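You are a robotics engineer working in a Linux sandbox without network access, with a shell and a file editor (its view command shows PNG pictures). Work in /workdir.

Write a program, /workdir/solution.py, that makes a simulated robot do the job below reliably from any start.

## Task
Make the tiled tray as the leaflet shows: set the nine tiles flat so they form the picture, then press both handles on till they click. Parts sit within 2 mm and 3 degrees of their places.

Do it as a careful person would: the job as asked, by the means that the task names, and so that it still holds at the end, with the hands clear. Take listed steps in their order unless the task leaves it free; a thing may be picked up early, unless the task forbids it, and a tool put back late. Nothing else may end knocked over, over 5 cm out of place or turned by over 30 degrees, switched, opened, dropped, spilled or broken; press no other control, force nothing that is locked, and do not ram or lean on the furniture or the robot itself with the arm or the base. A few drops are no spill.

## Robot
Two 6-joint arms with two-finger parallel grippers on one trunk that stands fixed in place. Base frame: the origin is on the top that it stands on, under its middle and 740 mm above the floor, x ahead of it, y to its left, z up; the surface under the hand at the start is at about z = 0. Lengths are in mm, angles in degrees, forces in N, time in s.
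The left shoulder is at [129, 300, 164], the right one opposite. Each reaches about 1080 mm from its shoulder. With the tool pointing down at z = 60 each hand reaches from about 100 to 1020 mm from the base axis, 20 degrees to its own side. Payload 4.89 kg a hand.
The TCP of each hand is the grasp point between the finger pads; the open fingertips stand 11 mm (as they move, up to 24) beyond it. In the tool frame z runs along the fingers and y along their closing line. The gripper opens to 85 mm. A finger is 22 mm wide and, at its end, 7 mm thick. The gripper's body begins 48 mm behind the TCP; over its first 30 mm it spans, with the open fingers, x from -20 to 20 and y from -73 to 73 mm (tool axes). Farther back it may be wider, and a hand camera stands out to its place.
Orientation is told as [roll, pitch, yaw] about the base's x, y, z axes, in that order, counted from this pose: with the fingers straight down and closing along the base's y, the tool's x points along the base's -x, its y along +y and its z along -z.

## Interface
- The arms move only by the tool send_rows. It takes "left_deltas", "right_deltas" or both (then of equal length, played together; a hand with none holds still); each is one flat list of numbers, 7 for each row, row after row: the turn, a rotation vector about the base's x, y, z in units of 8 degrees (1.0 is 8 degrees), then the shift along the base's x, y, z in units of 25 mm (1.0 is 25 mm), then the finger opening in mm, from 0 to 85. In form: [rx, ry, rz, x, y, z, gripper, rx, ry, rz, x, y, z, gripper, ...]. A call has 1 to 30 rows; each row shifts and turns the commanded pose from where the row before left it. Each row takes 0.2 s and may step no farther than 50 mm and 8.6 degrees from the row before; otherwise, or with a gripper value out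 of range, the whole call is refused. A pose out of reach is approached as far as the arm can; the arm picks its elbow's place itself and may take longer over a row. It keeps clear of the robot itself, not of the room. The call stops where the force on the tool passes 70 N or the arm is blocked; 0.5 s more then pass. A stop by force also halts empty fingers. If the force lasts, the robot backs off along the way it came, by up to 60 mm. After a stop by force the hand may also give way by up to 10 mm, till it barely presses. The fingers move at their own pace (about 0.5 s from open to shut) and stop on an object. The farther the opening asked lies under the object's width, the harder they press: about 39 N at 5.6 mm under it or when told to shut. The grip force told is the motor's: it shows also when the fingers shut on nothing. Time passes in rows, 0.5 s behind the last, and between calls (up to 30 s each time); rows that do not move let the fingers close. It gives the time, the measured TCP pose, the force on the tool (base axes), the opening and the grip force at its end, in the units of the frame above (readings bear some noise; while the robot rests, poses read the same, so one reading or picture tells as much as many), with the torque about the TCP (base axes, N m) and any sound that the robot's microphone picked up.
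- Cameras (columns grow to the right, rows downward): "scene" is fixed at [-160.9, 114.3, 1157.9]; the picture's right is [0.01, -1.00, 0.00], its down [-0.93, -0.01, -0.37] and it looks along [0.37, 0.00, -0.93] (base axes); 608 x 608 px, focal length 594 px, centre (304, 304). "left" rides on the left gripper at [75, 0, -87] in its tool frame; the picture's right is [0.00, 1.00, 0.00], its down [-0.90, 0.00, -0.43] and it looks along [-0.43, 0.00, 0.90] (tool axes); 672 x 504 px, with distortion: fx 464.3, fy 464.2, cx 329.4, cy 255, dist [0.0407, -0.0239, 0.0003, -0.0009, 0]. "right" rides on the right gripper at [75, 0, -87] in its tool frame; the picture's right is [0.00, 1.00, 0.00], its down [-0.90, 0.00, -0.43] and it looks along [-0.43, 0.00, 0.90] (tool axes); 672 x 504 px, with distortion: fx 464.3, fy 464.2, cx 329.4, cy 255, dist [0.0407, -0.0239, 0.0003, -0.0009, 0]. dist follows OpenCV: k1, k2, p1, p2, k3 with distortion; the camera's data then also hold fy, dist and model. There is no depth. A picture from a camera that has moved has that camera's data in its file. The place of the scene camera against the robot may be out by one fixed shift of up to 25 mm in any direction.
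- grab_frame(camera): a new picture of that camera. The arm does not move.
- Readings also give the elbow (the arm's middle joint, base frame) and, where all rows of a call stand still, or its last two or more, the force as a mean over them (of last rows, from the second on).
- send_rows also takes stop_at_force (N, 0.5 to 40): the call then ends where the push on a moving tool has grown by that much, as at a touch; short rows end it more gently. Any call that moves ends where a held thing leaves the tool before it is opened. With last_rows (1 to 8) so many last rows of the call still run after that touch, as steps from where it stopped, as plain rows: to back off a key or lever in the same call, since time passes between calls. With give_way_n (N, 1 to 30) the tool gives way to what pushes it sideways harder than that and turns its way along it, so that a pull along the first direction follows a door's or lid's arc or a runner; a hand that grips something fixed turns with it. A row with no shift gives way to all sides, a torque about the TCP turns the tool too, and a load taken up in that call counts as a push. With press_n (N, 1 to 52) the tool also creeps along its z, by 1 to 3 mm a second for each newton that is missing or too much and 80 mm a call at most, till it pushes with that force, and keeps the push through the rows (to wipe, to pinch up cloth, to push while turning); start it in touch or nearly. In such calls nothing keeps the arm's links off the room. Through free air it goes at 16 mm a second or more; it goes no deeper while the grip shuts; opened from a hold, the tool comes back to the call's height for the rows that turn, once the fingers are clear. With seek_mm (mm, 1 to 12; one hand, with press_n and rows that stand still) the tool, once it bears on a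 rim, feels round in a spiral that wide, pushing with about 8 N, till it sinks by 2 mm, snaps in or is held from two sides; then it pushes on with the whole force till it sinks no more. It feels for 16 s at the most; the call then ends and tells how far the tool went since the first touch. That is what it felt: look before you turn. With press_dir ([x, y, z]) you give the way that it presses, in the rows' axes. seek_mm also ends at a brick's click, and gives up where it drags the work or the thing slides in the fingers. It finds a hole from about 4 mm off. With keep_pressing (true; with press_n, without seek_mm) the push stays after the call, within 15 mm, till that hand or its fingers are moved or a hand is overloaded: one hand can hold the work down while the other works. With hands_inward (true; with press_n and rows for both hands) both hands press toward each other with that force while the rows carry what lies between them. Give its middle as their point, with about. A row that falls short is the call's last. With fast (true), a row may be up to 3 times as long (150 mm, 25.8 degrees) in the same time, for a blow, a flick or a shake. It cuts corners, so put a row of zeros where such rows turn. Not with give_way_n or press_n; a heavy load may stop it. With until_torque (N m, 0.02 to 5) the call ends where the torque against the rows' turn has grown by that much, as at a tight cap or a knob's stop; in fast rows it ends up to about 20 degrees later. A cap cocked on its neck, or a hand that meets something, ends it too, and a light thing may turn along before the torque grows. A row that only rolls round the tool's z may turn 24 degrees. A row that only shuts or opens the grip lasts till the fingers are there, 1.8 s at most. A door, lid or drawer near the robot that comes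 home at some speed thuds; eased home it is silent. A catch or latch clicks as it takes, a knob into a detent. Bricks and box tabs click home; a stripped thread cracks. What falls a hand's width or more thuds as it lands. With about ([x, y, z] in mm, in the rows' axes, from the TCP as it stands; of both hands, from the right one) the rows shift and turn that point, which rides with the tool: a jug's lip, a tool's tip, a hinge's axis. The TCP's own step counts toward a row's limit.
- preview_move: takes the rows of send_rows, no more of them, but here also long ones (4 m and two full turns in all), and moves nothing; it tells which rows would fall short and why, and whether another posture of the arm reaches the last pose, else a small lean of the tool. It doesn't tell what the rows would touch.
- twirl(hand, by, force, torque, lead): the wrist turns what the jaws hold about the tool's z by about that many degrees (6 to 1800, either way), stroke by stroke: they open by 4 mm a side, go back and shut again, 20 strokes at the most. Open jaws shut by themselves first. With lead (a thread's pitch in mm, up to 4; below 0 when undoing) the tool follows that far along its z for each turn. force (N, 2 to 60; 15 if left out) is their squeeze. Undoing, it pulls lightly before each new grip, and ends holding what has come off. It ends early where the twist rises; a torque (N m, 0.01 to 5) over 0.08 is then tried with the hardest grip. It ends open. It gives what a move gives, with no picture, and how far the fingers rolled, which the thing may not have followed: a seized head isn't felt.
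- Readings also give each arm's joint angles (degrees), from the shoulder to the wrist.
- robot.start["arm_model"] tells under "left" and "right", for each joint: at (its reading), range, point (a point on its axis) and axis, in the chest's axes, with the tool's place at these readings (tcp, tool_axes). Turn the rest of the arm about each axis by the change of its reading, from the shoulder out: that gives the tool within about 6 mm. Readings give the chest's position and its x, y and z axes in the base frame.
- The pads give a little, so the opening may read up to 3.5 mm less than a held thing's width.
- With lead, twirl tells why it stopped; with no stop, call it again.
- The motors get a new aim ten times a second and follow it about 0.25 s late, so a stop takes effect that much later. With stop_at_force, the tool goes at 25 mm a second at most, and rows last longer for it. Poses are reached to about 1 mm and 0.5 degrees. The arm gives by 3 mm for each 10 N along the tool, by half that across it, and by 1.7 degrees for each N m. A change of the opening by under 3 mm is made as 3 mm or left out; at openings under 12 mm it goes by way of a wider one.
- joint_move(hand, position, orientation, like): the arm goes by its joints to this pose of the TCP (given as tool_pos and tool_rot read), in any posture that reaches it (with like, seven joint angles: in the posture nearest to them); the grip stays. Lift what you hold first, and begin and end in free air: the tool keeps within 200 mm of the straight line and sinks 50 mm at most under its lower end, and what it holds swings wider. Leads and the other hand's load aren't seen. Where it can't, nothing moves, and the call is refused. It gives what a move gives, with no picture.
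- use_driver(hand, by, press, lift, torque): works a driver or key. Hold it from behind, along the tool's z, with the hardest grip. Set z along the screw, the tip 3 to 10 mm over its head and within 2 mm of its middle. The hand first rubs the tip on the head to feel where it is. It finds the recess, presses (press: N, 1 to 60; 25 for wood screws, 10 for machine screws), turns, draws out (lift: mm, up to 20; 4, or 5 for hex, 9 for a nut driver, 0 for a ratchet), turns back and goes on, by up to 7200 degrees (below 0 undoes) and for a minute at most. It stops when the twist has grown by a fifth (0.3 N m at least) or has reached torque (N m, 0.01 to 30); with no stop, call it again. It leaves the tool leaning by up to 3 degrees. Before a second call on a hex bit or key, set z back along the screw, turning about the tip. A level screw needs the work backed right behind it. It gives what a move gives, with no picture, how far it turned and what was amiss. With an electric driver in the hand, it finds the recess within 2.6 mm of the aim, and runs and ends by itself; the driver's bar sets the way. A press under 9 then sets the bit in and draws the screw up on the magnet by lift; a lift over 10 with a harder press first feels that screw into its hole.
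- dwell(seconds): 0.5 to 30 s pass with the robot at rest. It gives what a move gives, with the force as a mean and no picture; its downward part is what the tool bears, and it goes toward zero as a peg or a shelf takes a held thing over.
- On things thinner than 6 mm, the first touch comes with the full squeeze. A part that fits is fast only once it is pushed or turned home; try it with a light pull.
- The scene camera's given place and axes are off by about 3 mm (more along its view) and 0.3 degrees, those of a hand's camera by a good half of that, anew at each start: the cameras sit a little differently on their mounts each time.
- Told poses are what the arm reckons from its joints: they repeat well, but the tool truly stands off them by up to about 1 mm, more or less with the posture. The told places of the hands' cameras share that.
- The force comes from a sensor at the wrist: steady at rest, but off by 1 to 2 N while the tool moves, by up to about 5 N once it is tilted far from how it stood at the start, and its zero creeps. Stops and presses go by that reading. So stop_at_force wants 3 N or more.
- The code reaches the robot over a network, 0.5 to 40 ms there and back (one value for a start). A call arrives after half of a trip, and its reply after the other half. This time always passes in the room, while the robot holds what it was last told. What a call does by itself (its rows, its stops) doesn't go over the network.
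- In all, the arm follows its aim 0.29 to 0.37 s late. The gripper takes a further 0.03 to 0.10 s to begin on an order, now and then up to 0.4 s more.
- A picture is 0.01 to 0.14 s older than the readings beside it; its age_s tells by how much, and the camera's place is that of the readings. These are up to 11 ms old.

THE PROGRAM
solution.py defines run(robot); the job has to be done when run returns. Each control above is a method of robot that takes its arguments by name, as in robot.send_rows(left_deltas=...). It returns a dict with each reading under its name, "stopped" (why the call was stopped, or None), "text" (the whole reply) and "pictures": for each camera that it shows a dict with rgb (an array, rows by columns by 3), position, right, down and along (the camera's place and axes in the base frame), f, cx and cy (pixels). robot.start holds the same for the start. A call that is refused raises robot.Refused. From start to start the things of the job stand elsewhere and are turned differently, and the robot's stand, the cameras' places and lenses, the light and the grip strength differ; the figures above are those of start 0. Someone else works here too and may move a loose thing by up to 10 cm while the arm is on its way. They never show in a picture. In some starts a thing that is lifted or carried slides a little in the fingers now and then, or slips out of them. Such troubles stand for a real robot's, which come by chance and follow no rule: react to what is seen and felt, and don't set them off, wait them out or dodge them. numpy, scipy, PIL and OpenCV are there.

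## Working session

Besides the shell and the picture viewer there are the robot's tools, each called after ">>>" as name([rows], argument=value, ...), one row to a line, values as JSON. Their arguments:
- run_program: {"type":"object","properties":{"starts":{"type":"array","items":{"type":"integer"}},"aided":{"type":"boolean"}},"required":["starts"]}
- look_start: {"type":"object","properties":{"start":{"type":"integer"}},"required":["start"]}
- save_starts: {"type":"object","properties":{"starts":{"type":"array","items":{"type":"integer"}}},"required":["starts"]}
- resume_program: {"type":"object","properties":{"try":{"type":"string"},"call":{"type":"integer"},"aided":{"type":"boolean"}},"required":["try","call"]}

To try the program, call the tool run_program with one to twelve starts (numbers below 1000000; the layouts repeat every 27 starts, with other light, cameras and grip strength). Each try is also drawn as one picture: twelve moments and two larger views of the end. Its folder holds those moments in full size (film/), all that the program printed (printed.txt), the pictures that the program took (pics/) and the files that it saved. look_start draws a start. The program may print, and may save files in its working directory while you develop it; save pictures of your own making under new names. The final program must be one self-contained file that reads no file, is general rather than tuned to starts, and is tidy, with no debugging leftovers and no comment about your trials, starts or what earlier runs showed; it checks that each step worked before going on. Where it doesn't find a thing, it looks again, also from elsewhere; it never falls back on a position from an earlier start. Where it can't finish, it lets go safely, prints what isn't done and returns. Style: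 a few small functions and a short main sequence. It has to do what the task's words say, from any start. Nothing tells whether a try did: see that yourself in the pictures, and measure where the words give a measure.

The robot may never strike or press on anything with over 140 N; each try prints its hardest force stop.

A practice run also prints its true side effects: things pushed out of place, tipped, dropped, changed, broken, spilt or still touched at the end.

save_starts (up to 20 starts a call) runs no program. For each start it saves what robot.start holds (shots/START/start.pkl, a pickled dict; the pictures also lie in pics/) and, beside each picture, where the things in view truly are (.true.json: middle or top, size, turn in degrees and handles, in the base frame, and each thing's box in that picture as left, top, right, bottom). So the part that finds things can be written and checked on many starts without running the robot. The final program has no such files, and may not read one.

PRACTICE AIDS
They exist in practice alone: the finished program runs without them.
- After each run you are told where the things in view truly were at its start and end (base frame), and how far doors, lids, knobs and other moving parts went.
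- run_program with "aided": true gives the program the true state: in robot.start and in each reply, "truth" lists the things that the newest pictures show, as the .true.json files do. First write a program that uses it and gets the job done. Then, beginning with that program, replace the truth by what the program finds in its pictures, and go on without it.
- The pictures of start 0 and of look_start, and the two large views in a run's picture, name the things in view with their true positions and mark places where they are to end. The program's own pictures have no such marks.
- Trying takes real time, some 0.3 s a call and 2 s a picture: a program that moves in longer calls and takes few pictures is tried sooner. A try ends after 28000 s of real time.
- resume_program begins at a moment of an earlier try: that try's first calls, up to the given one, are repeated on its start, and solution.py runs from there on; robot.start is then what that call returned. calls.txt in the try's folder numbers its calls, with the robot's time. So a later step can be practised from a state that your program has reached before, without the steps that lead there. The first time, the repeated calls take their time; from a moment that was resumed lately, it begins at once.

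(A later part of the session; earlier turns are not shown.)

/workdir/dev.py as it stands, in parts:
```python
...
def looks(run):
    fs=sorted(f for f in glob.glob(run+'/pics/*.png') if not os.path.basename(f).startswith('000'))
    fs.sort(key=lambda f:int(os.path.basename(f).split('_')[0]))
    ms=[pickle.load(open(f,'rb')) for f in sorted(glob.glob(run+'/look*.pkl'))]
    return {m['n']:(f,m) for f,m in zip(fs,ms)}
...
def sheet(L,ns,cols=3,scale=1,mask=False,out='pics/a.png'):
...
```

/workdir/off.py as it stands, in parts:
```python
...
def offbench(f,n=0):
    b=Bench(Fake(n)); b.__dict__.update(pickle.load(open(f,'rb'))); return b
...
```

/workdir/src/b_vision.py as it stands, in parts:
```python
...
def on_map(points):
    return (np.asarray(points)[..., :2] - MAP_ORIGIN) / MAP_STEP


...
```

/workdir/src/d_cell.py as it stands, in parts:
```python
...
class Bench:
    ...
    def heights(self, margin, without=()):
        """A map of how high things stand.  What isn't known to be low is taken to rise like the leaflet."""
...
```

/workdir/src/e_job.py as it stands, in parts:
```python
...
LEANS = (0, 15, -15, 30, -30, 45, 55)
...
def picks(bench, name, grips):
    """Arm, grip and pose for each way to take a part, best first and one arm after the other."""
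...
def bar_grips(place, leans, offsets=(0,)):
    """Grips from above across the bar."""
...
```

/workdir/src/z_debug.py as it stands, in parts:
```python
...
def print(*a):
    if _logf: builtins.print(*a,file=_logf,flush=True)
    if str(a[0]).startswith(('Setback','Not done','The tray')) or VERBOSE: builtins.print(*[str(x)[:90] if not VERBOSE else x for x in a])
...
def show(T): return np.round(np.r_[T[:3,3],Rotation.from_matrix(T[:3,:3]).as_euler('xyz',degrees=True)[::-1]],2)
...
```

```bash
cd /workdir && cat src/e_job.py
```

```text
# ---------------------------------------------------------------- moving parts

LOOK_BACK, HOVER = 55.0, 25.0
LEANS = (0, 15, -15, 30, -30, 45, 55)


class Grip:
    """A way to hold a part: the tool's frame in the part's, the part's width there, and a cost."""

    def __init__(self, tool, width, cost=0.0):
        self.tool, self.width, self.cost = tool, width, cost
        self.opening = width + (14 if width > 30 else 20)


def grip_from_above(place, point, yaw, lean, width, cost):
    """The grip that puts the lowest corner of the fingertips at the height of a point."""
    tips = np.r_[point[:2], point[2] + 11 * abs(np.sin(np.radians(lean))), yaw, lean]
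    return Grip(np.linalg.inv(place) @ tool_frame(backed(tips, tip_length(width))), width, cost)


def picks(bench, name, grips):
    """Arm, grip and pose for each way to take a part, best first and one arm after the other."""
    tight, roomy = bench.heights(3, [name]), bench.heights(12, [name])
    options = {arm: [] for arm in bench.arms}
    for arm, grip in itertools.product(bench.arms, grips):
        pick, points = arm.wound(hand_pose(bench.loose[name] @ grip.tool)), hand_points(grip.opening)
        down = [backed(pick, LOOK_BACK), pick]
        tries = sum(np.linalg.norm(pose - pick) < 12 for pose in bench.tried[name])
        if tries < 2 and all(map(arm.may_reach, down)) and bench.clear(arm, down, tight, points):
            cost = grip.cost + 1.5 * (not bench.clear(arm, down, roomy, points)) + arm.parked + 3 * tries
            cost += (arm.twist(pick) / 160) ** 4 + 2.5 * max(map(arm.strain, down))
            cost += 15 * abs((bench.loose[name] @ grip.tool)[2, 1])
            options[arm].append((cost, arm, grip, pick))
    ranked = [sorted(some, key=lambda option: option[0]) for some in options.values() if some]
    return [option[1:] for some in sorted(ranked, key=lambda some: some[0][0]) for option in some]


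def plan(bench, name, grips, goals, ground):
    """An arm, a grip and a goal that let a part be carried there and lowered onto a map of heights."""
    around, under_way = bench.heights(5), bench.heights(5, [name])
    for arm, grip, pick in picks(bench, name, grips):
        points = np.r_[hand_points(grip.opening), load_points(name, grip.tool)]
        puts = ((goal, arm.wound(hand_pose(goal @ grip.tool))) for goal in goals(arm, grip))
        puts = ((goal, put) for goal, put in puts if arm.may_reach(put) and arm.may_reach(raised(put, HOVER))
                and bench.clear(arm, [raised(put, HOVER), put, *way_back(put, 30)], ground, points))
        carries = [(goal, way + [put]) for goal, put in itertools.islice(puts, 25) for way in
                   itertools.islice(bench.ways(arm, backed(pick, 30), raised(put, HOVER), under_way, points), 2)]
        if not carries:
            continue
        bench.use(arm)
        ways = bench.ways(arm, arm.pose, backed(pick, LOOK_BACK), around, hand_points(grip.opening))
        there = next((way + [pick] for way in ways if arm.can_follow(way + [pick])), None)
        carries.sort(key=lambda carry: max(pose[2] for pose in carry[1]) // 60)
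        for goal, way in carries[:10] if there else []:
            if arm.can_follow(there + way + way_back(way[-1], 30)):
                return arm, grip, goal
    return None


def pick_up(bench, arm, name, grip):
    """Look at the part from close by, grip it and lift it."""
    expected, arm.opening = bench.loose[name], grip.opening
    bench.tried[name].append(arm.wound(hand_pose(expected @ grip.tool)))
    if not bench.travel(arm, [backed(hand_pose(expected @ grip.tool), LOOK_BACK)]):
        raise Setback(f"there is no way to the {name}")
    place = fit_part(arm.look(), name, expected)
    if place is None or not near(place, expected, 12, 12):
        raise Setback(f"the {name} isn't where it was")
    bench.loose[name] = place
    pose = arm.wound(hand_pose(place @ grip.tool), arm.pose[3])
    arm.settle(backed(pose, 14))
    if name in CELLS and place[2, 3] < TILE_HEIGHT + 1:
        clearance = apply(tool_frame(pose), hand_points(grip.opening))[:, 2].min()
        touched = arm.feel(raised(pose, -clearance - 3), step=2)
        pose, error = raised(pose, arm.pose[2] + clearance - pose[2]), arm.pose[2] + clearance - pose[2]
        blocked = not touched or abs(error) > 2.5
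    else:
        blocked = arm.feel(pose, step=2)
    if blocked:
        print("  BLOCKED", arm.pose, pose, arm.reading("force"), arm.reading("wrist_torque"), arm.readings["stopped"])
        raise Setback(f"the fingers didn't come down beside the {name}")
    arm.settle(pose)
    arm.grip(grip.width - 8)
    if not -4.5 < arm.gap - grip.width < 2:
        raise Setback(f"the fingers didn't close on the {name}")
    aside, _, deeper = apply(np.linalg.inv(bench.loose.pop(name) @ grip.tool), arm.pose[:3])
    arm.load = Load(name, grip.tool @ frame(aside, 0, deeper), grip.width, arm.pose)
    lift(bench, arm)


def lift(bench, arm):
    """Raise a gripped part, first stepping away from an arm's base that it all but touches."""
    pose, name = arm.pose, arm.load.name
    spokes = np.concatenate([body(name, arm.carried)[:, :2] - other.base for other in bench.arms])
    spoke = min(spokes, key=np.linalg.norm)
    if np.linalg.norm(spoke) < 95:
        pose += np.r_[8 * spoke / np.linalg.norm(spoke), 1, 0, 0]
        arm.follow([pose], step=4)
    arm.follow([backed(pose, 30)], step=10)
    if name in HANDLES:
        view = arm.look()
        print("  SHARE", [round(blue_share(view, frame(z=-slid) @ arm.carried), 2) for slid in SLIDES])
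        if max(blue_share(view, frame(z=-slid) @ arm.carried) for slid in SLIDES) < 0.7:
            raise Setback(f"the {name} has turned in the fingers")


def holds(arm):
    return arm.gap > arm.load.width - 5


def carry(bench, arm, goal):
    """Bring the held part over a goal."""
    if not bench.travel(arm, [raised(hand_pose(goal @ arm.load.held), HOVER)]):
        raise Setback(f"there is no way to carry the {arm.load.name}")
    if not holds(arm):
        raise Setback(f"the {arm.load.name} slipped out")


def let_go(bench, arm, place, rise):
    """Open the fingers and draw back.  The part is to rest in this frame."""
    load, arm.load = arm.load, None
    bench.loose[load.name] = place
    arm.grip(load.width + 8)
    arm.withdraw(rise)


def free_spots(bench, name, arm):
    """Places on the bare table that suit this arm, best first: near, roomy and in reach of both arms."""
    room = cv2.distanceTransform(bench.table & (bench.heights(3, [name]) == 0), cv2.DIST_L2, 3) * MAP_STEP
    points, room = MAP_POINTS[::15, ::15, :2].reshape(-1, 2), room[::15, ::15].ravel()
    reach = np.array([np.linalg.norm(points - other.base, axis=1) for other in bench.arms])
    own = reach[bench.arms.index(arm)]
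    good = (room > 45) & (reach.min(0) > 200) & (abs(reach - 520).min(0) < 230) & (own < 800) & (points[:, 0] > 100)
    cost = np.linalg.norm(points - bench.loose[name][:2, 3], axis=1) / 400 + np.maximum(100 - room, 0) / 25
    cost += (0.5 + len(bench.tried[name])) * np.maximum(reach.max(0) - 700, 0) / 100
    cost += own / 800 + 2 * (reach.min(0) < 290)
    return points[good][np.argsort(cost[good])]


def set_down(bench, name, grips, rest, turns, next_grip=None):
    """Move a part to a free spot.  It is to rest as told, with a grip on it turned by one of `turns` from the arm."""
    spots = {arm: free_spots(bench, name, arm) for arm in bench.arms}

    def goals(arm, grip):
        for spot, turn in itertools.product(spots[arm], turns):
            yaw = arm.heading(np.r_[spot, 0, 0, 0]) + turn - hand_pose(rest @ (next_grip or grip).tool)[3]
            goal = frame(*spot, 0, yaw) @ rest
            poses = [backed(hand_pose(goal @ some.tool), LOOK_BACK) for some in (grip, next_grip or grip)]
            if max(map(arm.strain, poses)) < 0.5:
                yield goal

    found = plan(bench, name, grips, goals, bench.heights(12, [name]))
    if not found:
        return False
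    arm, grip, goal = found
    if arm.mounting is None:
        bench.calibrate(arm)
    pick_up(bench, arm, name, grip)
    carry(bench, arm, goal)
    arm.feel(raised(arm.pose, -HOVER - 7), step=2)
    let_go(bench, arm, goal, 30)
    return True


def bring_over(bench, name, grips, seats):
    """Carry a part over one of its seats on the board.  Gives the arm and that seat, or None."""
    found = plan(bench, name, grips, lambda arm, grip: [bench.board @ seat for seat in seats],
                 bench.heights(3, [name, "board", *CELLS.keys() & bench.fitted]))
    if not found:
        return None
    arm, grip, goal = found
    seat = np.linalg.inv(bench.board) @ goal
    if bench.measured_by is not arm:
        bench.measure_board(arm)
    pick_up(bench, arm, name, grip)
    carry(bench, arm, bench.board @ seat)
    return arm, seat


def take_aim(bench, arm, seat):
    """Look where the board is, and how a tile sits in the fingers.  Gives the pose that seats the held part."""
    view, name, place = arm.look(), arm.load.name, arm.carried
    if name in CELLS:
        print("  INHAND", [(show(np.linalg.inv(place) @ p), round(s, 3)) for p, s in [max((fit_tile(view, name, frame(z=-slid) @ place, FREE) for slid in (0, 4, 8)), key=score_of)]])
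        place = fit_held_tile(view, name, place)
        if place is None:
            raise Setback(f"the {name} has moved in the fingers")
        arm.load = arm.load._replace(held=np.linalg.inv(place) @ arm.tool)
    view.hide(body(name, place))
    bench.board = fit_board(view, bench.board, 3)[0]
    return arm.wound(hand_pose(bench.board @ seat @ arm.load.held), arm.pose[3])


def ring(radius, count):
    """Level offsets for a pose, all round it."""
    return [radius * np.r_[np.cos(turn), np.sin(turn), 0, 0, 0] for turn in np.arange(count) * 2 * np.pi / count]


# ---------------------------------------------------------------- setting tiles

def tile_grips(leans, crowded=()):
    """Grips across a tile, best deep and upright, and not on the quarters that are crowded."""
    return [grip_from_above(np.eye(4), [0, 0, -depth], 90 * quarter, lean, TILE,
                            abs(lean) / 30 + (9.3 - depth) / 2 + 2 * (quarter % 2 in crowded))
            for quarter, lean, depth in itertools.product(range(4), leans, (9.3, 6, 3))]


def crowded_quarters(bench, name):
    """The turns of a grip, in quarters, that bring a finger down on a neighbour of the tile's pocket."""
    steps = [tuple(abs(np.subtract(CELLS[other], CELLS[name]))) for other in CELLS.keys() & bench.fitted]
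    return [quarter for quarter, step in enumerate([(0, 1), (1, 0)]) if step in steps]


def bring_tile_out(bench, name):
    """Move a tile that no upright hand can take to its pocket out to a better spot."""
    if not set_down(bench, name, tile_grips(LEANS), frame(z=TILE_HEIGHT), (0, 45, -45, 135, -135)):
        raise Setback(f"no arm can take the {name}")


def tamp(bench, arm, name):
    """Feel on the tile's corners whether it lies flat, and rub it off the ribs if it doesn't."""
    place, arm.opening = bench.board @ pocket(name), 34.0
    poses = [np.r_[place[:3, 3] + [0, 0, tip_length(34)], yaw_of(place) + turn, 0] for turn in range(45, 360, 90)]
    poses.sort(key=lambda pose: abs(arm.wound(pose)[3] - arm.pose[3]))
    if not bench.travel(arm, [raised(pose, 14) for pose in poses]):
        raise Setback(f"there is no way to the {name}")
    pose = min((arm.wound(pose, arm.pose[3]) for pose in poses), key=lambda pose: abs(pose[3] - arm.pose[3]))
    for radius in 2, 3.5, 0:
        touched = arm.feel(raised(pose, -3))
        flat = touched and abs(arm.pose[2] - pose[2]) < 1.9
        print("  TAMP", name, touched, arm.pose - pose)
        if radius and touched and not flat:
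            loop = [arm.pose + offset for offset in ring(radius, 10) * 2]
            arm.send(arm.rows([arm.pose, *loop, arm.pose]), press_n=5)
        arm.follow([raised(pose, 10)])
        if flat or not touched:
            return flat
    return False


def set_tile(bench, name):
    seat = pocket(name)
    if near(bench.loose[name], bench.board @ seat, 4, 6):
        arm = bench.measured_by
    else:
        found = bring_over(bench, name, tile_grips([0], crowded_quarters(bench, name)), [seat])
        if not found:
            return bring_tile_out(bench, name)
        arm = found[0]
        pose = take_aim(bench, arm, seat)
        arm.settle(raised(pose, 13))
        touched = arm.feel(raised(pose, -4), step=1)
        print("  DOWN", touched, arm.pose - pose, arm.reading("force"))
        if not touched or arm.pose[2] - pose[2] > 12:
            raise Setback(f"the {name} doesn't go into its pocket")
        let_go(bench, arm, bench.board @ seat, 16)
    if not tamp(bench, arm, name):
        raise Setback(f"the {name} doesn't lie flat")
    arm.opening = 70.0
    arm.follow([raised(arm.pose, 30)])
    place = fit_part(arm.look(), name, bench.board @ seat)
    print("  SEAT", None if place is None else show(np.linalg.inv(bench.board @ seat) @ place))
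    if place is None or not near(place, bench.board @ seat, 2, 3):
        raise Setback(f"the {name} isn't in its pocket")
    del bench.loose[name]
    bench.fitted[name] = seat


# ---------------------------------------------------------------- fitting handles

CLICK = re.compile("snap|click")


def bar_grips(place, leans, offsets=(0,)):
    """Grips from above across the bar."""
    grips = []
    for offset, turn, lean in itertools.product(offsets, (0, 180), leans):
        point = apply(place, [offset, 0, HANDLE_HEIGHT - BAR[2] / 2])
        point[2] = max(point[2] - 14, 1.0)
        grips.append(grip_from_above(place, point, yaw_of(place) + turn, lean, BAR[1], abs(lean) / 30 + abs(offset) / 30))
    return grips


def post_grips():
    """Grips on a post of a lying handle, slanted so that they still clear the table once it stands."""
    tool = frame(roll=-70) @ frame(0, -12, 1.8 + tip_length(18), yaw=90) @ FINGERS_DOWN
    return [Grip(frame(x) @ tool, 2 * POST_RADIUS) for x in (POST_X, -POST_X)]


def bring_handle_out(bench, name):
    """Move a handle as it rests to a spot and a turn that suit the arm better."""
    place = bench.loose[name]
    next_grip = post_grips()[0] if rest_of(place) == "lying" else None
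    grips = bar_grips(place, LEANS) + bar_grips(place, LEANS[:3], (14, -14))
    if not set_down(bench, name, grips, RESTS[rest_of(place)], (0, 40, -40, 80, -80), next_grip):
        raise Setback(f"no arm can take the {name}")


def stand_up(bench, name):
    if not set_down(bench, name, post_grips(), RESTS["standing"], (0, 25, -25, 50, -50, 75, -75)):
        bring_handle_out(bench, name)


def free_pegs(bench):
    """The frames on the board in which a handle would be home."""
    taken = [np.sign(seat[0, 3]) for name, seat in bench.fitted.items() if name in HANDLES]
    return [frame(end * PEG_X, 0, BOARD_TOP, turn) for end in (1, -1) if end not in taken for turn in (90, -90)]


def find_pegs(arm, pose):
    """Feel for the pegs' tops, then let the held handle sink over them, trying all round if need be."""
    def height():
        return arm.pose[2] - pose[2]

    def lower(spot):
        arm.settle(raised(spot, top + 3))
        arm.feel(raised(spot, -1), step=1)

    top, beside = PEG_TOP - BOARD_TOP, np.r_[tool_frame(pose)[:3, 0], 0, 0] * 3.5
    arm.follow([raised(pose + beside, HOVER)])
    if not arm.feel(raised(pose + beside, top + 3), step=3):
        lower(pose + beside)
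    print("  TOP", arm.pose - pose)
    if not -2.5 < height() - top < max(SLIDES) + 2.5:
        raise Setback(f"the {arm.load.name} has moved in the fingers")
    pose = raised(pose, height() - top)
    for offset in [np.zeros(5), *ring(1.7, 6), *ring(3.2, 10)]:
        arm.rise(pose[2] + top + 3)
        lower(pose + offset)
        print("  DOWN", arm.pose - pose)
        for force, under in (7, np.inf), (11, top - 2):
            if top / 2 < height() < under:
                arm.send(arm.still(12), press_n=force, give_way_n=1)
                print("  PEG", force, offset, arm.pose - pose)
        if height() <= top / 2:
            return
    raise Setback(f"the {arm.load.name} doesn't go over its pegs")


def press_home(bench, arm, name, seat):
    """Push on the bar with the shut fingertips, harder and harder, till it clicks."""
    tips = bench.board @ seat @ frame(z=HANDLE_HEIGHT + tip_length(0), yaw=90)
    poses, arm.opening = [np.r_[tips[:3, 3], yaw_of(tips) + turn, 0] for turn in (90, -90, 0, 180)], 0.0
    poses = sorted((arm.wound(pose) for pose in poses), key=lambda pose: abs(pose[3] - arm.pose[3]))
    arm.grip(0)
    if not bench.travel(arm, [raised(pose, 16) for pose in poses]):
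        raise Setback(f"there is no way to the {name}")
    pose = min(poses, key=lambda pose: abs(pose[3] - arm.pose[3]))
    if not arm.feel(raised(pose, -3)) or arm.pose[2] - pose[2] > 6:
        raise Setback(f"the {name} isn't on its pegs")
    for force in 15, 25, 35, 45, 52:
        if not CLICK.search(arm.heard):
            arm.send(arm.still(8), press_n=force)
            print("  PRESS", force, arm.pose - pose, arm.heard)
    height = arm.pose[2] - pose[2]
    arm.follow([raised(pose, HOVER)], step=10)
    if not CLICK.search(arm.heard) and abs(height) > 0.7:
        raise Setback(f"the {name} doesn't click")


def press_on(bench, name):
    seats = [seat for seat in free_pegs(bench) if near(bench.loose[name], bench.board @ seat, 3, 3)]
    if seats:
        arm, seat = bench.measured_by, seats[0]
    else:
        found = bring_over(bench, name, bar_grips(bench.loose[name], [0]), free_pegs(bench))
        if not found:
            return bring_handle_out(bench, name)
        arm, seat = found
        arm.heard = ""
        find_pegs(arm, take_aim(bench, arm, seat))
        let_go(bench, arm, bench.board @ seat, 32)
    press_home(bench, arm, name, seat)
    del bench.loose[name]
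    bench.fitted[name], arm.heard = seat, ""


# ---------------------------------------------------------------- the job

ATTEMPTS, CLEAR = 15, 110.0


def attempt(step, *arguments):
    """Do a step; tells whether it worked."""
    try:
        step(*arguments)
    except Setback as setback:
        print("Setback:", setback)
        return False
    return True


def put_back(bench, arm):
    """Lower what the hand holds onto the spot that it was taken from, or else where it is."""
    arm.follow([raised(arm.pose, HOVER)], step=10, within=np.inf)
    bench.travel(arm, [raised(arm.load.origin, HOVER)])
    arm.feel(raised(arm.pose, -arm.pose[2]), step=3)


def back_off(bench, arm):
    """Get the hand empty and clear of everything."""
    if arm.load and holds(arm):
        attempt(put_back, bench, arm)
    if arm.load:
        attempt(let_go, bench, arm, arm.carried, LOOK_BACK)
    elif arm.pose[2] < CLEAR:
        attempt(arm.grip, min(arm.gap + 12, 85))
        attempt(arm.withdraw, LOOK_BACK)
    attempt(arm.rise, CLEAR)


def advance(bench, name):
    """Do the next step for a part, or with none the last check."""
    if bench.missing():
        bench.survey()
    if bench.fitted and (name not in CELLS or bench.measured_by is None):
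        bench.inspect()
    if name in bench.missing():
        raise Setback(f"the {name} isn't to be seen")
    if name in CELLS:
        set_tile(bench, name)
    elif name:
        (press_on if rest_of(bench.loose[name]) == "standing" else stand_up)(bench, name)


def run(robot):
    bench, attempts, checked = Bench(robot), collections.Counter(), False
    for arm in bench.arms:
        attempt(bench.draw_in, arm)
    while not checked:
        name = next((name for name in PARTS if name not in bench.fitted), None)
        attempts[name] += 1
        if attempts[name] > ATTEMPTS:
            break
        if attempt(advance, bench, name):
            checked = name is None
        else:
            for arm in bench.arms:
                back_off(bench, arm)
            bench.doubt(name)
            bench.measured_by = None
    for arm in bench.arms:
        attempt(bench.park, arm)
    left = [name for name in PARTS if name not in bench.fitted]
    print("The tray is made." if checked else f"Not done: {', '.join(left) or 'the last check'}.")
```

```bash
cd /workdir && cat src/z_debug.py; echo ------; cat build.sh exp.sh ed.py log.sh sum.sh off.py dev.py; echo -----; cat t20.py; ls runs/029_start24; cat runs/029_start24/log.txt | cut -c1-200 | tail -60
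```

```text
# ======== DEBUG
import time, pickle, os
np.set_printoptions(precision=2,suppress=True,linewidth=200)
KEYS={'stopped', 'text', 't', 'left_tool_pos', 'left_tool_rot', 'left_force', 'left_wrist_torque', 'left_finger_gap', 'left_grip_force', 'left_joint angles', 'left_elbow', 'right_tool_pos', 'right_tool_rot', 'right_force', 'right_wrist_torque', 'right_finger_gap', 'right_grip_force', 'right_joint angles', 'right_elbow', 'chest position', 'chest axes', 'pictures'}
import builtins
_logf=open('log.txt','w') if os.path.basename(os.getcwd())!='workdir' else None
def print(*a):
    if _logf: builtins.print(*a,file=_logf,flush=True)
    if str(a[0]).startswith(('Setback','Not done','The tray')) or VERBOSE: builtins.print(*[str(x)[:90] if not VERBOSE else x for x in a])
VERBOSE=False
def show(T): return np.round(np.r_[T[:3,3],Rotation.from_matrix(T[:3,:3]).as_euler('xyz',degrees=True)[::-1]],2)
def report(bench):
    print('survey: looks',_count['look'],'board',None if bench.board is None else show(bench.board),'missing',bench.missing())
    for n,p in bench.loose.items(): print('  ',n,show(p))
    cv2.imwrite('map%03d.png'%_count['look'],np.uint8(np.dstack([np.clip(bench.heights(3)*3,0,255),bench.table*120,bench.table*0])).transpose(1,0,2)[::-1,::-1])
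_count={'prev':0,'look':0}
def _wrap(owner,name,fmt):
    f=getattr(owner,name) if owner else globals()[name]
    def g(*a,**k):
        r=f(*a,**k); s=fmt(r,*a,**k)
        if s: print(s)
        return r
    if owner: setattr(owner,name,g)
    else: globals()[name]=g
def _prev(r,arm,path): _count['prev']+=1
_wrap(Arm,'can_follow',_prev)
_look=Arm.look
def _dlook(arm):
    _count['look']+=1
    v=_look(arm)
    pickle.dump(dict(n=_count['look'],arm=arm.name,tool=arm.tool,gap=arm.gap,mounting=arm.mounting,load=tuple(arm.load) if arm.load else None),open('look%03d.pkl'%_count['look'],'wb'))
    return v
Arm.look=_dlook
_wrap(Bench,'survey',lambda r,b: report(b))
_wrap(None,'plan',lambda r,b,name,*a,**k: f"plan {name}: "+('none' if not r else f"{r[0].name} pick {hand_pose(b.loose[name]@r[1].tool)} put {hand_pose(r[2]@r[1].tool)}")+f" previews {_count['prev']} looks {_count['look']} t {max(x.readings['t'] for x in b.arms)} cpu {time.process_time():.0f}")
_wrap(Bench,'calibrate',lambda r,b,arm: f"calibrated {arm.name} {show(np.linalg.inv(MOUNTING)@arm.mounting)} board {show(b.board)}")
_wrap(Bench,'measure_board',lambda r,b,arm,*a: f"  board by {arm.name} {show(b.board)} look {_count['look']}")
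_wrap(None,'pick_up',lambda r,b,arm,name,grip: f"  picked {name} gap {arm.gap} dz {(arm.load.held-grip.tool)[:3,3]}")
def _fp(r,view,name,place):
    s=(fit_handle(view,r if r is not None else place,FLAT,(0.5,)) if name in HANDLES else fit_tile(view,name,r if r is not None else place,FLAT))[1]
    return f"    fit {name} look {_count['look']} {None if r is None else show(np.linalg.inv(place)@r)} {s:.2f}"
_wrap(None,'fit_part',_fp)
_aim=take_aim
def take_aim(bench,arm,seat):
    b=bench.board; r=_aim(bench,arm,seat); print('  aim board',show(np.linalg.inv(b)@bench.board)[[0,1,3]],'held',show(arm.load.held)); return r
def _send(r,arm,*a,**k):
    x=[l for l in arm.readings['text'].splitlines() if not l.startswith(('left','right','chest','t:','stops so far')) and 'changed by as much as was asked' not in l]
    if x: return f"   !! t {arm.readings['t']} {arm.name} {arm.pose} gap {arm.gap} {x}"
_wrap(Arm,'send',_send)
_plan=plan
def plan(bench,*a):
    pickle.dump({k:(dict(v) if k=='tried' else v) for k,v in bench.__dict__.items() if k not in ('arms','measured_by')},open('bench%03d.pkl'%_count['look'],'wb'))
    return _plan(bench,*a)
------
cd /workdir
cat src/a_head.py src/b_vision.py src/c_arm.py src/d_cell.py src/e_job.py > solution.py
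if [ "$1" != final ]; then cat src/z_debug.py >> solution.py; fi
python3 -c "exec(open('solution.py').read())"
cd /workdir; sh build.sh; cat >> solution.py <<'F'

VERBOSE=True
def resume_arm(robot,name):
    st=dict(robot.start); 
    if 'arm_model' not in st: st['arm_model']={n:{'point':[[60,s*420,0]]} for n,s in (('left',1),('right',-1))}
    return Arm(robot,name,st)
def say(arm,tag=''): print(tag,'t',arm.readings['t'],arm.pose,'gap',arm.gap,'F',arm.reading('force'),'T',arm.reading('wrist_torque'))
F
cat $1 >> solution.py
def sub(f,a,b,n=1):
    s=open(f).read(); assert s.count(a)>=1,(f,a); open(f,'w').write(s.replace(a,b) if n==0 else s.replace(a,b,n))
def between(f,a,b,new):
    s=open(f).read(); i=s.index(a); j=s.index(b,i); open(f,'w').write(s[:i]+new+s[j:])
A,B,C,D,J,Z=['/workdir/src/'+f+'.py' for f in ('a_head','b_vision','c_arm','d_cell','e_job','z_debug')]
for d in runs/$1_start*; do echo "=== $d"; grep -E "Setback|INHAND|!!|TAMP|  DOWN|PEG|PRESS|TOP|^plan|Not done|made|Error|survey" $d/log.txt | cut -c1-${2:-200}; done
for d in runs/$1_start*; do echo "== $d $(grep -oE ' t [0-9.]+' $d/log.txt | tail -1)"; grep -E "Setback|!!|: none|PEG 11|Not done|made" $d/log.txt | grep -v "'heard: snap'\]" | grep -v "fell short: stopped in row" | cut -c1-${2:-150} | uniq | head -24; done
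exec(open('/workdir/dev.py').read())
for f in 'c_arm','d_cell','e_job': exec(open(f'/workdir/src/{f}.py').read())
class Fake:
    def __init__(s,n=0): s.start=pickle.load(open(f'/workdir/shots/{n}/start.pkl','rb'))
def offbench(f,n=0):
    b=Bench(Fake(n)); b.__dict__.update(pickle.load(open(f,'rb'))); return b
def mapimg(b,h):
    return np.uint8(np.dstack([np.clip(h,0,255),b.green*120,b.bare*60]))
def savemap(im,out='pics/a.png'): cv2.imwrite(out,cv2.resize(np.ascontiguousarray(im.transpose(1,0,2)[::-1,::-1]),None,fx=2,fy=2,interpolation=cv2.INTER_NEAREST))
import json,pickle,glob,os,time,sys
exec(open('/workdir/src/a_head.py').read()); exec(open('/workdir/src/b_vision.py').read())
CAM=np.eye(4); CAM[:3,:3]=np.array([[0,1,0],[-.9028,0,-.4301],[-.4301,0,.9028]]).T; CAM[:3,3]=[75,0,-87]
def mkview(p,opening=85,mount=np.eye(4)):
    T=np.eye(4); T[:3,:3]=np.array([p['right'],p['down'],p['along']]).T; T[:3,3]=p['position']
    return View(p,T@np.linalg.inv(CAM),opening,CAM@mount)
def pk(f): return list(pickle.load(open(f,'rb'))['pictures'].values())[0]
def png(f):
    p=json.load(open(f[:-4]+'.json')); p['rgb']=cv2.imread(f)[...,::-1]; return p
def show(T): return np.round(np.r_[T[:3,3],Rotation.from_matrix(T[:3,:3]).as_euler('xyz',degrees=True)[::-1]],2)
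np.set_printoptions(precision=2,suppress=True,linewidth=160)
LAY=pickle.load(open('/workdir/layouts.pkl','rb'))
def looks(run):
    fs=sorted(f for f in glob.glob(run+'/pics/*.png') if not os.path.basename(f).startswith('000'))
    fs.sort(key=lambda f:int(os.path.basename(f).split('_')[0]))
    ms=[pickle.load(open(f,'rb')) for f in sorted(glob.glob(run+'/look*.pkl'))]
    return {m['n']:(f,m) for f,m in zip(fs,ms)}
def lview(L,n,mount=None):
    f,m=L[n]
    return View(png(f),m['tool'],m['gap'],mount if mount is not None else m['mounting'] if m['mounting'] is not None else MOUNTING)
def sheet(L,ns,cols=3,scale=1,mask=False,out='pics/a.png'):
    ims=[]
    for n in ns:
        im=cv2.imread(L[n][0])
        if mask:
            v=lview(L,n); e=cv2.Canny(np.uint8(v.open*255),50,100)>0; im[e]=(0,0,255)
        im=cv2.resize(im,None,fx=scale,fy=scale,interpolation=cv2.INTER_AREA)
        cv2.putText(im,str(n),(5,20),0,.7,(255,255,255),2); ims.append(im)
    while len(ims)%cols: ims.append(ims[0]*0)
    cv2.imwrite(out,np.vstack([np.hstack(ims[i:i+cols]) for i in range(0,len(ims),cols)]))
-----
exec(open('/workdir/off.py').read())
b=Bench(Fake(20)); a=b.arms[1]
im=cv2.imread(sorted(glob.glob('runs/026_start20/map*'))[-1])[::-1,::-1].transpose(1,0,2)
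b.table=np.uint8(im[...,1]>60)
b.board=frame(274.29,-141.7,0,-89.5)
b.fitted={n:pocket(n) for n in CELLS}; b.fitted['first handle']=frame(PEG_X,0,BOARD_TOP,90)
pick=a.wound(np.array([129.42,-290.38,24.96,-81.99,0])); put=a.wound(np.array([116,93.65,24.96,75.38,0.]))
place=frame(94,-295,0,98)@RESTS['lying']
g=bar_grips(place,[0])
held=[x for x in g if abs(wrap(hand_pose(place@x.tool)[3]-pick[3]))<10][0].tool
pts=np.r_[hand_points(14),load_points('second handle',held)]
for way in b.ways(a,backed(pick,30),raised(put,HOVER),b.heights(5),pts):
    print(np.array(way)); break
bench008.pkl
bench018.pkl
bench021.pkl
bench031.pkl
bench035.pkl
bench039.pkl
bench040.pkl
bench044.pkl
bench047.pkl
bench050.pkl
bench055.pkl
bench057.pkl
bench059.pkl
bench061.pkl
bench063.pkl
bench065.pkl
bench067.pkl
bench069.pkl
bench071.pkl
bench073.pkl
bench075.pkl
bench077.pkl
bench079.pkl
bench081.pkl
bench083.pkl
calls.txt
film
film.png
log.txt
look001.pkl
look002.pkl
look003.pkl
look004.pkl
look005.pkl
look006.pkl
look007.pkl
look008.pkl
look009.pkl
look010.pkl
look011.pkl
look012.pkl
look013.pkl
look014.pkl
look015.pkl
look016.pkl
look017.pkl
look018.pkl
look019.pkl
look020.pkl
look021.pkl
look022.pkl
look023.pkl
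look024.pkl
look025.pkl
look026.pkl
look027.pkl
look028.pkl
look029.pkl
look030.pkl
look031.pkl
look032.pkl
look033.pkl
look034.pkl
look035.pkl
look036.pkl
look037.pkl
look038.pkl
look039.pkl
look040.pkl
look041.pkl
look042.pkl
look043.pkl
look044.pkl
look045.pkl
look046.pkl
look047.pkl
look048.pkl
look049.pkl
look050.pkl
look051.pkl
look052.pkl
look053.pkl
look054.pkl
look055.pkl
look056.pkl
look057.pkl
look058.pkl
look059.pkl
look060.pkl
look061.pkl
look062.pkl
look063.pkl
look064.pkl
look065.pkl
look066.pkl
look067.pkl
look068.pkl
look069.pkl
look070.pkl
look071.pkl
look072.pkl
look073.pkl
look074.pkl
look075.pkl
look076.pkl
look077.pkl
look078.pkl
look079.pkl
look080.pkl
look081.pkl
look082.pkl
look083.pkl
map008.png
map056.png
map058.png
map060.png
map062.png
map064.png
map066.png
map068.png
map070.png
map072.png
map074.png
map076.png
map078.png
map080.png
map082.png
pics
printed.txt
solution.py
    fit swallow look 77 [ 0.17 -0.32  0.    0.16  0.    0.  ] 0.97
    fit flag look 77 [-0.49 -0.48  0.    0.06  0.    0.  ] 0.98
    fit foresail look 77 [-0.28 -0.17  0.   -0.09  0.    0.  ] 0.97
    fit lighthouse look 77 [ 0.02 -0.05  0.    0.35  0.    0.  ] 0.97
    fit mainsail look 77 [ 0.18 -0.45  0.   -0.32  0.    0.  ] 0.98
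    fit sardine look 77 [-0.24 -0.02  0.    0.37  0.    0.  ] 0.96
    fit wave look 77 [ 0.13 -0.42  0.   -0.04  0.    0.  ] 0.96
    fit hull look 77 [-0.25 -0.15  0.    0.09  0.    0.  ] 0.96
plan first handle: none previews 226 looks 77 t 656.2 cpu 91
plan first handle: none previews 226 looks 77 t 656.2 cpu 91
Setback: no arm can take the first handle
survey: looks 78 board [296.78  67.56   0.   -89.73   0.     0.  ] missing []
   second handle [319.38 380.12   9.91 -61.85   0.    94.  ]
   first handle [422.04   7.33   9.91  79.02   0.    94.  ]
  board by left [296.48  68.     0.   -89.75   0.     0.  ] look 79
    fit sun look 79 [-0.13  0.2   0.    0.09  0.    0.  ] 0.98
    fit swallow look 79 [ 0.24 -0.33  0.    0.14  0.    0.  ] 0.97
    fit flag look 79 [-0.39 -0.46  0.   -0.01  0.    0.  ] 0.98
    fit foresail look 79 [-0.19 -0.18  0.   -0.1   0.    0.  ] 0.97
    fit lighthouse look 79 [ 0.1  -0.03  0.    0.36  0.    0.  ] 0.97
    fit mainsail look 79 [ 0.28 -0.43  0.   -0.31  0.    0.  ] 0.98
    fit sardine look 79 [-0.18 -0.03  0.    0.37  0.    0.  ] 0.96
    fit wave look 79 [ 0.2  -0.4   0.   -0.05  0.    0.  ] 0.96
    fit hull look 79 [-0.17 -0.14  0.    0.12  0.    0.  ] 0.96
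plan first handle: none previews 228 looks 79 t 662.2 cpu 93
plan first handle: none previews 228 looks 79 t 662.2 cpu 93
Setback: no arm can take the first handle
survey: looks 80 board [296.48  68.     0.   -89.75   0.     0.  ] missing []
   second handle [319.38 380.12   9.91 -61.85   0.    94.  ]
   first handle [421.94   7.3    9.91  79.07   0.    94.  ]
  board by left [296.66  68.2    0.   -89.77   0.     0.  ] look 81
    fit sun look 81 [-0.16  0.24  0.    0.08  0.    0.  ] 0.98
    fit swallow look 81 [ 0.28 -0.28  0.    0.15  0.    0.  ] 0.97
    fit flag look 81 [-0.39 -0.41  0.    0.03  0.    0.  ] 0.98
    fit foresail look 81 [-0.22 -0.21  0.   -0.02  0.    0.  ] 0.97
    fit lighthouse look 81 [ 0.15 -0.02  0.    0.35  0.    0.  ] 0.97
    fit mainsail look 81 [ 0.29 -0.44  0.   -0.31  0.    0.  ] 0.98
    fit sardine look 81 [-0.19 -0.06  0.    0.41  0.    0.  ] 0.96
    fit wave look 81 [ 0.26 -0.42  0.   -0.04  0.    0.  ] 0.96
    fit hull look 81 [-0.15 -0.17  0.    0.12  0.    0.  ] 0.96
plan first handle: none previews 230 looks 81 t 668.1 cpu 95
plan first handle: none previews 230 looks 81 t 668.1 cpu 95
Setback: no arm can take the first handle
survey: looks 82 board [296.66  68.2    0.   -89.77   0.     0.  ] missing []
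   second handle [319.38 380.12   9.91 -61.85   0.    94.  ]
   first handle [421.74   7.18   9.91  79.06  -0.    94.  ]
  board by left [296.71  67.82   0.   -89.76   0.     0.  ] look 83
    fit sun look 83 [-0.15  0.2   0.    0.08  0.    0.  ] 0.98
    fit swallow look 83 [ 0.25 -0.32  0.    0.13  0.    0.  ] 0.97
    fit flag look 83 [-0.4  -0.46  0.    0.06  0.    0.  ] 0.98
    fit foresail look 83 [-0.22 -0.19  0.   -0.    0.    0.  ] 0.97
    fit lighthouse look 83 [ 0.1  -0.03  0.    0.36  0.    0.  ] 0.97
    fit mainsail look 83 [ 0.27 -0.45  0.   -0.31  0.    0.  ] 0.98
    fit sardine look 83 [-0.18 -0.05  0.    0.38  0.    0.  ] 0.96
    fit wave look 83 [ 0.21 -0.41  0.   -0.04  0.    0.  ] 0.96
    fit hull look 83 [-0.18 -0.16  0.    0.11  0.    0.  ] 0.96
plan first handle: none previews 232 looks 83 t 674.0 cpu 97
plan first handle: none previews 232 looks 83 t 674.0 cpu 97
Setback: no arm can take the first handle
Not done: first handle, second handle.
```

```bash
cd /workdir && cat > t21.py <<'E'
exec(open('/workdir/off.py').read())
L=looks('runs/029_start24')
sheet(L,[78,79],cols=2)
b=offbench('runs/029_start24/bench083.pkl',24)
name='first handle'
pl=b.loose[name]; print(show(pl))
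h=b.heights(3,[name])
c=on_map(pl[:3,3]).astype(int)
print(h[c[1]-40:c[1]+41:4,c[0]-25:c[0]+60:3].astype(int))
for offs,leans in (((0,),LEANS),((14,-14),LEANS),((7,-7),LEANS)):
    gs=bar_grips(pl,leans,offs)
    print(offs,[(a.name,np.round(p)) for a,g,p in picks(b,name,gs)])
E
python3 t21.py
```

```text
[421.74   7.18   9.91  79.06  -0.    94.  ]
[[  0   0   0   0   0   0   0   0   0   0   0   0   0   0   0   0   0   0   0   0   0   0  16  33  50  67  84 190 197]
 [  0   0   0   0   0   0   0   0   0   0   0   0   0   0   0   0   0   0   0   0   0   0  16  33  50  67  84 190 197]
 [  0   0   0   0   0   0   0   0   0   0   0   0   0   0   0   0   0   0   0   0   0   0  16  33  50  67  84 190 197]
 [ 14  14  14  14  14   0   0   0   0   0   0   0   0   0   0   0   0   0   0   0   0   0  16  33  50  67  84 190 197]
 [ 14  14  14  14  14   0   0   0   0   0   0   0   0   0   0   0   0   0   0   0   0   0  11  28  44  61  78 154 195]
 [ 14  14  14  14  14   0   0   0   0   0   0   0   0   0   0   0   0   0   0   0   0   0  11  28  44  61  78 154 195]
 [ 14  14  14  14  14   0   0   0   0   0   0   0   0   0   0   0   0   0   0   0   0   0  11  28  44  61  78 154 195]
 [ 18  18  18  14  14   0   0   0   0   0   0   0   0   0   0   0   0   0   0   0   0   0  11  28  44  61  78 154 195]
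 [ 24  24  18  14  14   0   0   0   0   0   0   0   0   0   0   0   0   0   0   0   0   0  11  28  44  61  78 154 195]
 [ 24  24  18  14  14   0   0   0   0   0   0   0   0   0   0   0   0   0   0   0   0   0  11  28  44  61  78 154 195]
 [ 24  24  18  14  14   0   0   0   0   0   0   0   0   0   0   0   0   0   0   0   0   0   5  22  39  56  72 119 192]
 [ 24  24  18  14   0   0   0   0   0   0   0   0   0   0   0   0   0   0   0   0   0   0   5  22  39  56  72 119 192]
 [ 24  24  18  14   0   0   0   0   0   0   0   0   0   0   0   0   0   0   0   0   0   0   5  22  39  56  72 119 192]
 [ 24  24  18  14   0   0   0   0   0   0   0   0   0   0   0   0   0   0   0   0   0   0   5  22  39  56  72 119 192]
 [ 24  24  18  14   0   0   0   0   0   0   0   0   0   0   0   0   0   0   0   0   0   0   5  22  39  56  72 119 192]
 [ 24  24  18  14   0   0   0   0   0   0   0   0   0   0   0   0   0   0   0   0   0   0   0  16  33  50  67  84 190]
 [ 24  24  18  14   0   0   0   0   0   0   0   0   0   0   0   0   0   0   0   0   0   0   0  16  33  50  67  84 190]
 [ 24  24  18  14   0   0   0   0   0   0   0   0   0   0   0   0   0   0   0   0   0   0   0  16  33  50  67  84 190]
 [ 24  24  18  14   0   0   0   0   0   0   0   0   0   0   0   0   0   0   0   0   0   0   0  16  33  50  67  84 190]
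 [ 24  24  18  14   0   0   0   0   0   0   0   0   0   0   0   0   0   0   0   0   0   0   0  16  33  50  67  84 190]
 [ 24  24  18  14   0   0   0   0   0   0   0   0   0   0   0   0   0   0   0   0   0   0   0  16  33  50  67  84 190]]
(0,) []
(14, -14) []
(7, -7) []
```

View /workdir/pics/a.png

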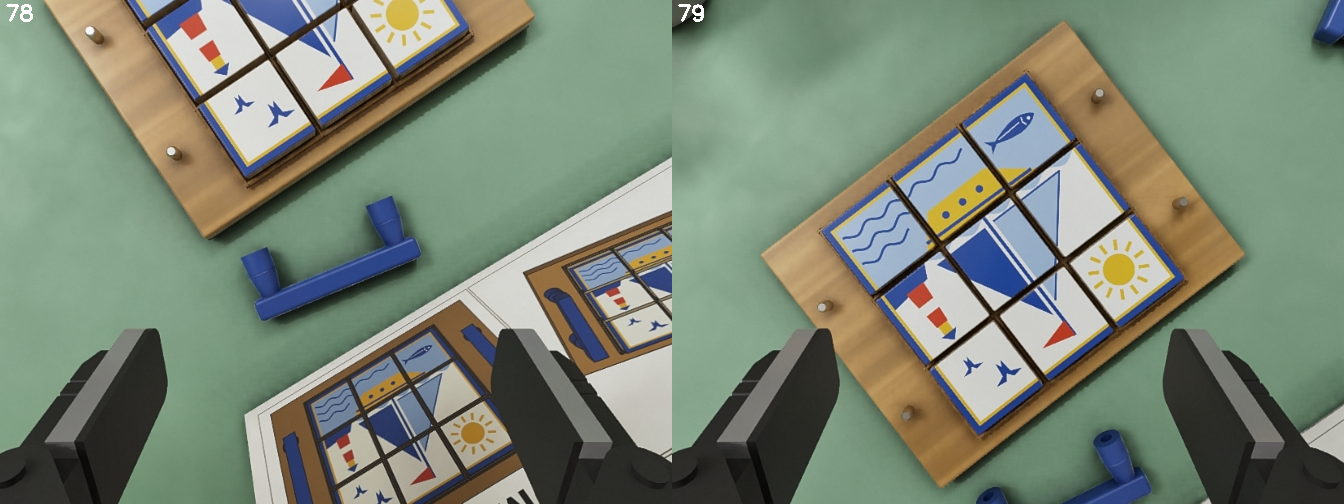

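```bash
cd /workdir && grep -n -B6 -A14 BLOCKED runs/029_start17/log.txt | cut -c1-220 | head -80; grep -n BLOCKED runs/02[5-9]*/log.txt | cut -c1-250
```

```text
70-  TAMP mainsail True [ 0.02 -0.17  3.84 -0.34  0.2 ]
71-  TAMP mainsail True [-0.28  0.33  0.14  0.06 -0.1 ]
72-    fit mainsail look 55 [-0.76  0.91  0.   -0.01  0.    0.  ] 0.99
73-  SEAT [-0.76  0.91  0.   -0.01  0.    0.  ]
74-plan sardine: right pick [  27.44 -117.35   21.5    21.64    0.  ] put [134.18 -27.01  35.5    2.14   0.  ] previews 74 looks 55 t 550.8 cpu 131
75-    fit sardine look 56 [-2.38  0.81  0.    0.11  0.    0.  ] 0.97
76:  BLOCKED [  27.  -114.7   18.1   22.     0.2] [  27.31 -114.84   21.8    21.75    0.  ] [ 0.9 -0.4  0.9] [0.07 0.14 0.  ] None
77-Setback: the fingers didn't come down beside the sardine
78-survey: looks 57 board [190.68 -79.43   0.   -87.86   0.     0.  ] missing []
79-   hull [ 352.66 -160.08   10.   -176.05    0.      0.  ]
80-   wave [342.69 -13.22  10.    76.09   0.     0.  ]
81-   first handle [ 330.81  200.93    9.91 -132.9     0.     94.  ]
82-   second handle [  30.26 -292.41    9.91  -98.86    0.     94.  ]
83-   sardine [  26.91 -114.83   10.    -68.46    0.      0.  ]
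84-  board by right [191.54 -79.51   0.   -87.91   0.     0.  ] look 58
85-    fit sun look 58 [-0.24 -0.3   0.   -0.18  0.    0.  ] 0.97
86-    fit swallow look 58 [ 0.07 -0.28  0.   -0.18  0.    0.  ] 0.96
87-    fit flag look 58 [ 0.1  -0.18  0.    0.04  0.    0.  ] 0.97
88-    fit foresail look 58 [-0.38  0.46  0.    0.05  0.    0.  ] 0.97
89-    fit lighthouse look 58 [ 0.04  0.51  0.   -0.03  0.    0.  ] 0.96
90-    fit mainsail look 58 [-0.37 -0.37  0.   -0.01  0.    0.  ] 0.96
91-plan sardine: right pick [  26.91 -114.83   21.5  -158.46    0.  ] put [ 135.09  -27.04   35.5  -177.91    0.  ] previews 80 looks 58 t 567.9 cpu 133
92-    fit sardine look 59 [-0.22 -1.32  0.    0.35  0.    0.  ] 0.93
93:  BLOCKED [  25.5 -114.6   18.   201.9   -0.2] [  25.6  -115.11   21.7   201.89    0.  ] [ 1.  -0.3  0.7] [0.05 0.15 0.02] None
94-Setback: the fingers didn't come down beside the sardine
95-survey: looks 60 board [191.54 -79.51   0.   -87.91   0.     0.  ] missing []
96-   hull [ 352.66 -160.08   10.   -176.05    0.      0.  ]
97-   wave [342.69 -13.22  10.    76.09   0.     0.  ]
98-   first handle [ 330.81  200.93    9.91 -132.9     0.     94.  ]
99-   second handle [  30.38 -292.39    9.91  -98.6     0.     94.  ]
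100-   sardine [  26.94 -114.92   10.    -68.42    0.      0.  ]
101-  board by right [191.63 -79.33   0.   -87.91   0.     0.  ] look 61
102-    fit sun look 61 [-0.25 -0.25  0.   -0.21  0.    0.  ] 0.97
103-    fit swallow look 61 [ 0.1  -0.23  0.   -0.18  0.    0.  ] 0.96
104-    fit flag look 61 [ 0.1  -0.12  0.    0.05  0.    0.  ] 0.97
105-    fit foresail look 61 [-0.41  0.49  0.    0.01  0.    0.  ] 0.97
106-    fit lighthouse look 61 [0.08 0.54 0.   0.02 0.   0.  ] 0.96
107-    fit mainsail look 61 [-0.36 -0.34  0.   -0.03  0.    0.  ] 0.96
runs/029_start17/log.txt:76:  BLOCKED [  27.  -114.7   18.1   22.     0.2] [  27.31 -114.84   21.8    21.75    0.  ] [ 0.9 -0.4  0.9] [0.07 0.14 0.  ] None
runs/029_start17/log.txt:93:  BLOCKED [  25.5 -114.6   18.   201.9   -0.2] [  25.6  -115.11   21.7   201.89    0.  ] [ 1.  -0.3  0.7] [0.05 0.15 0.02] None
```

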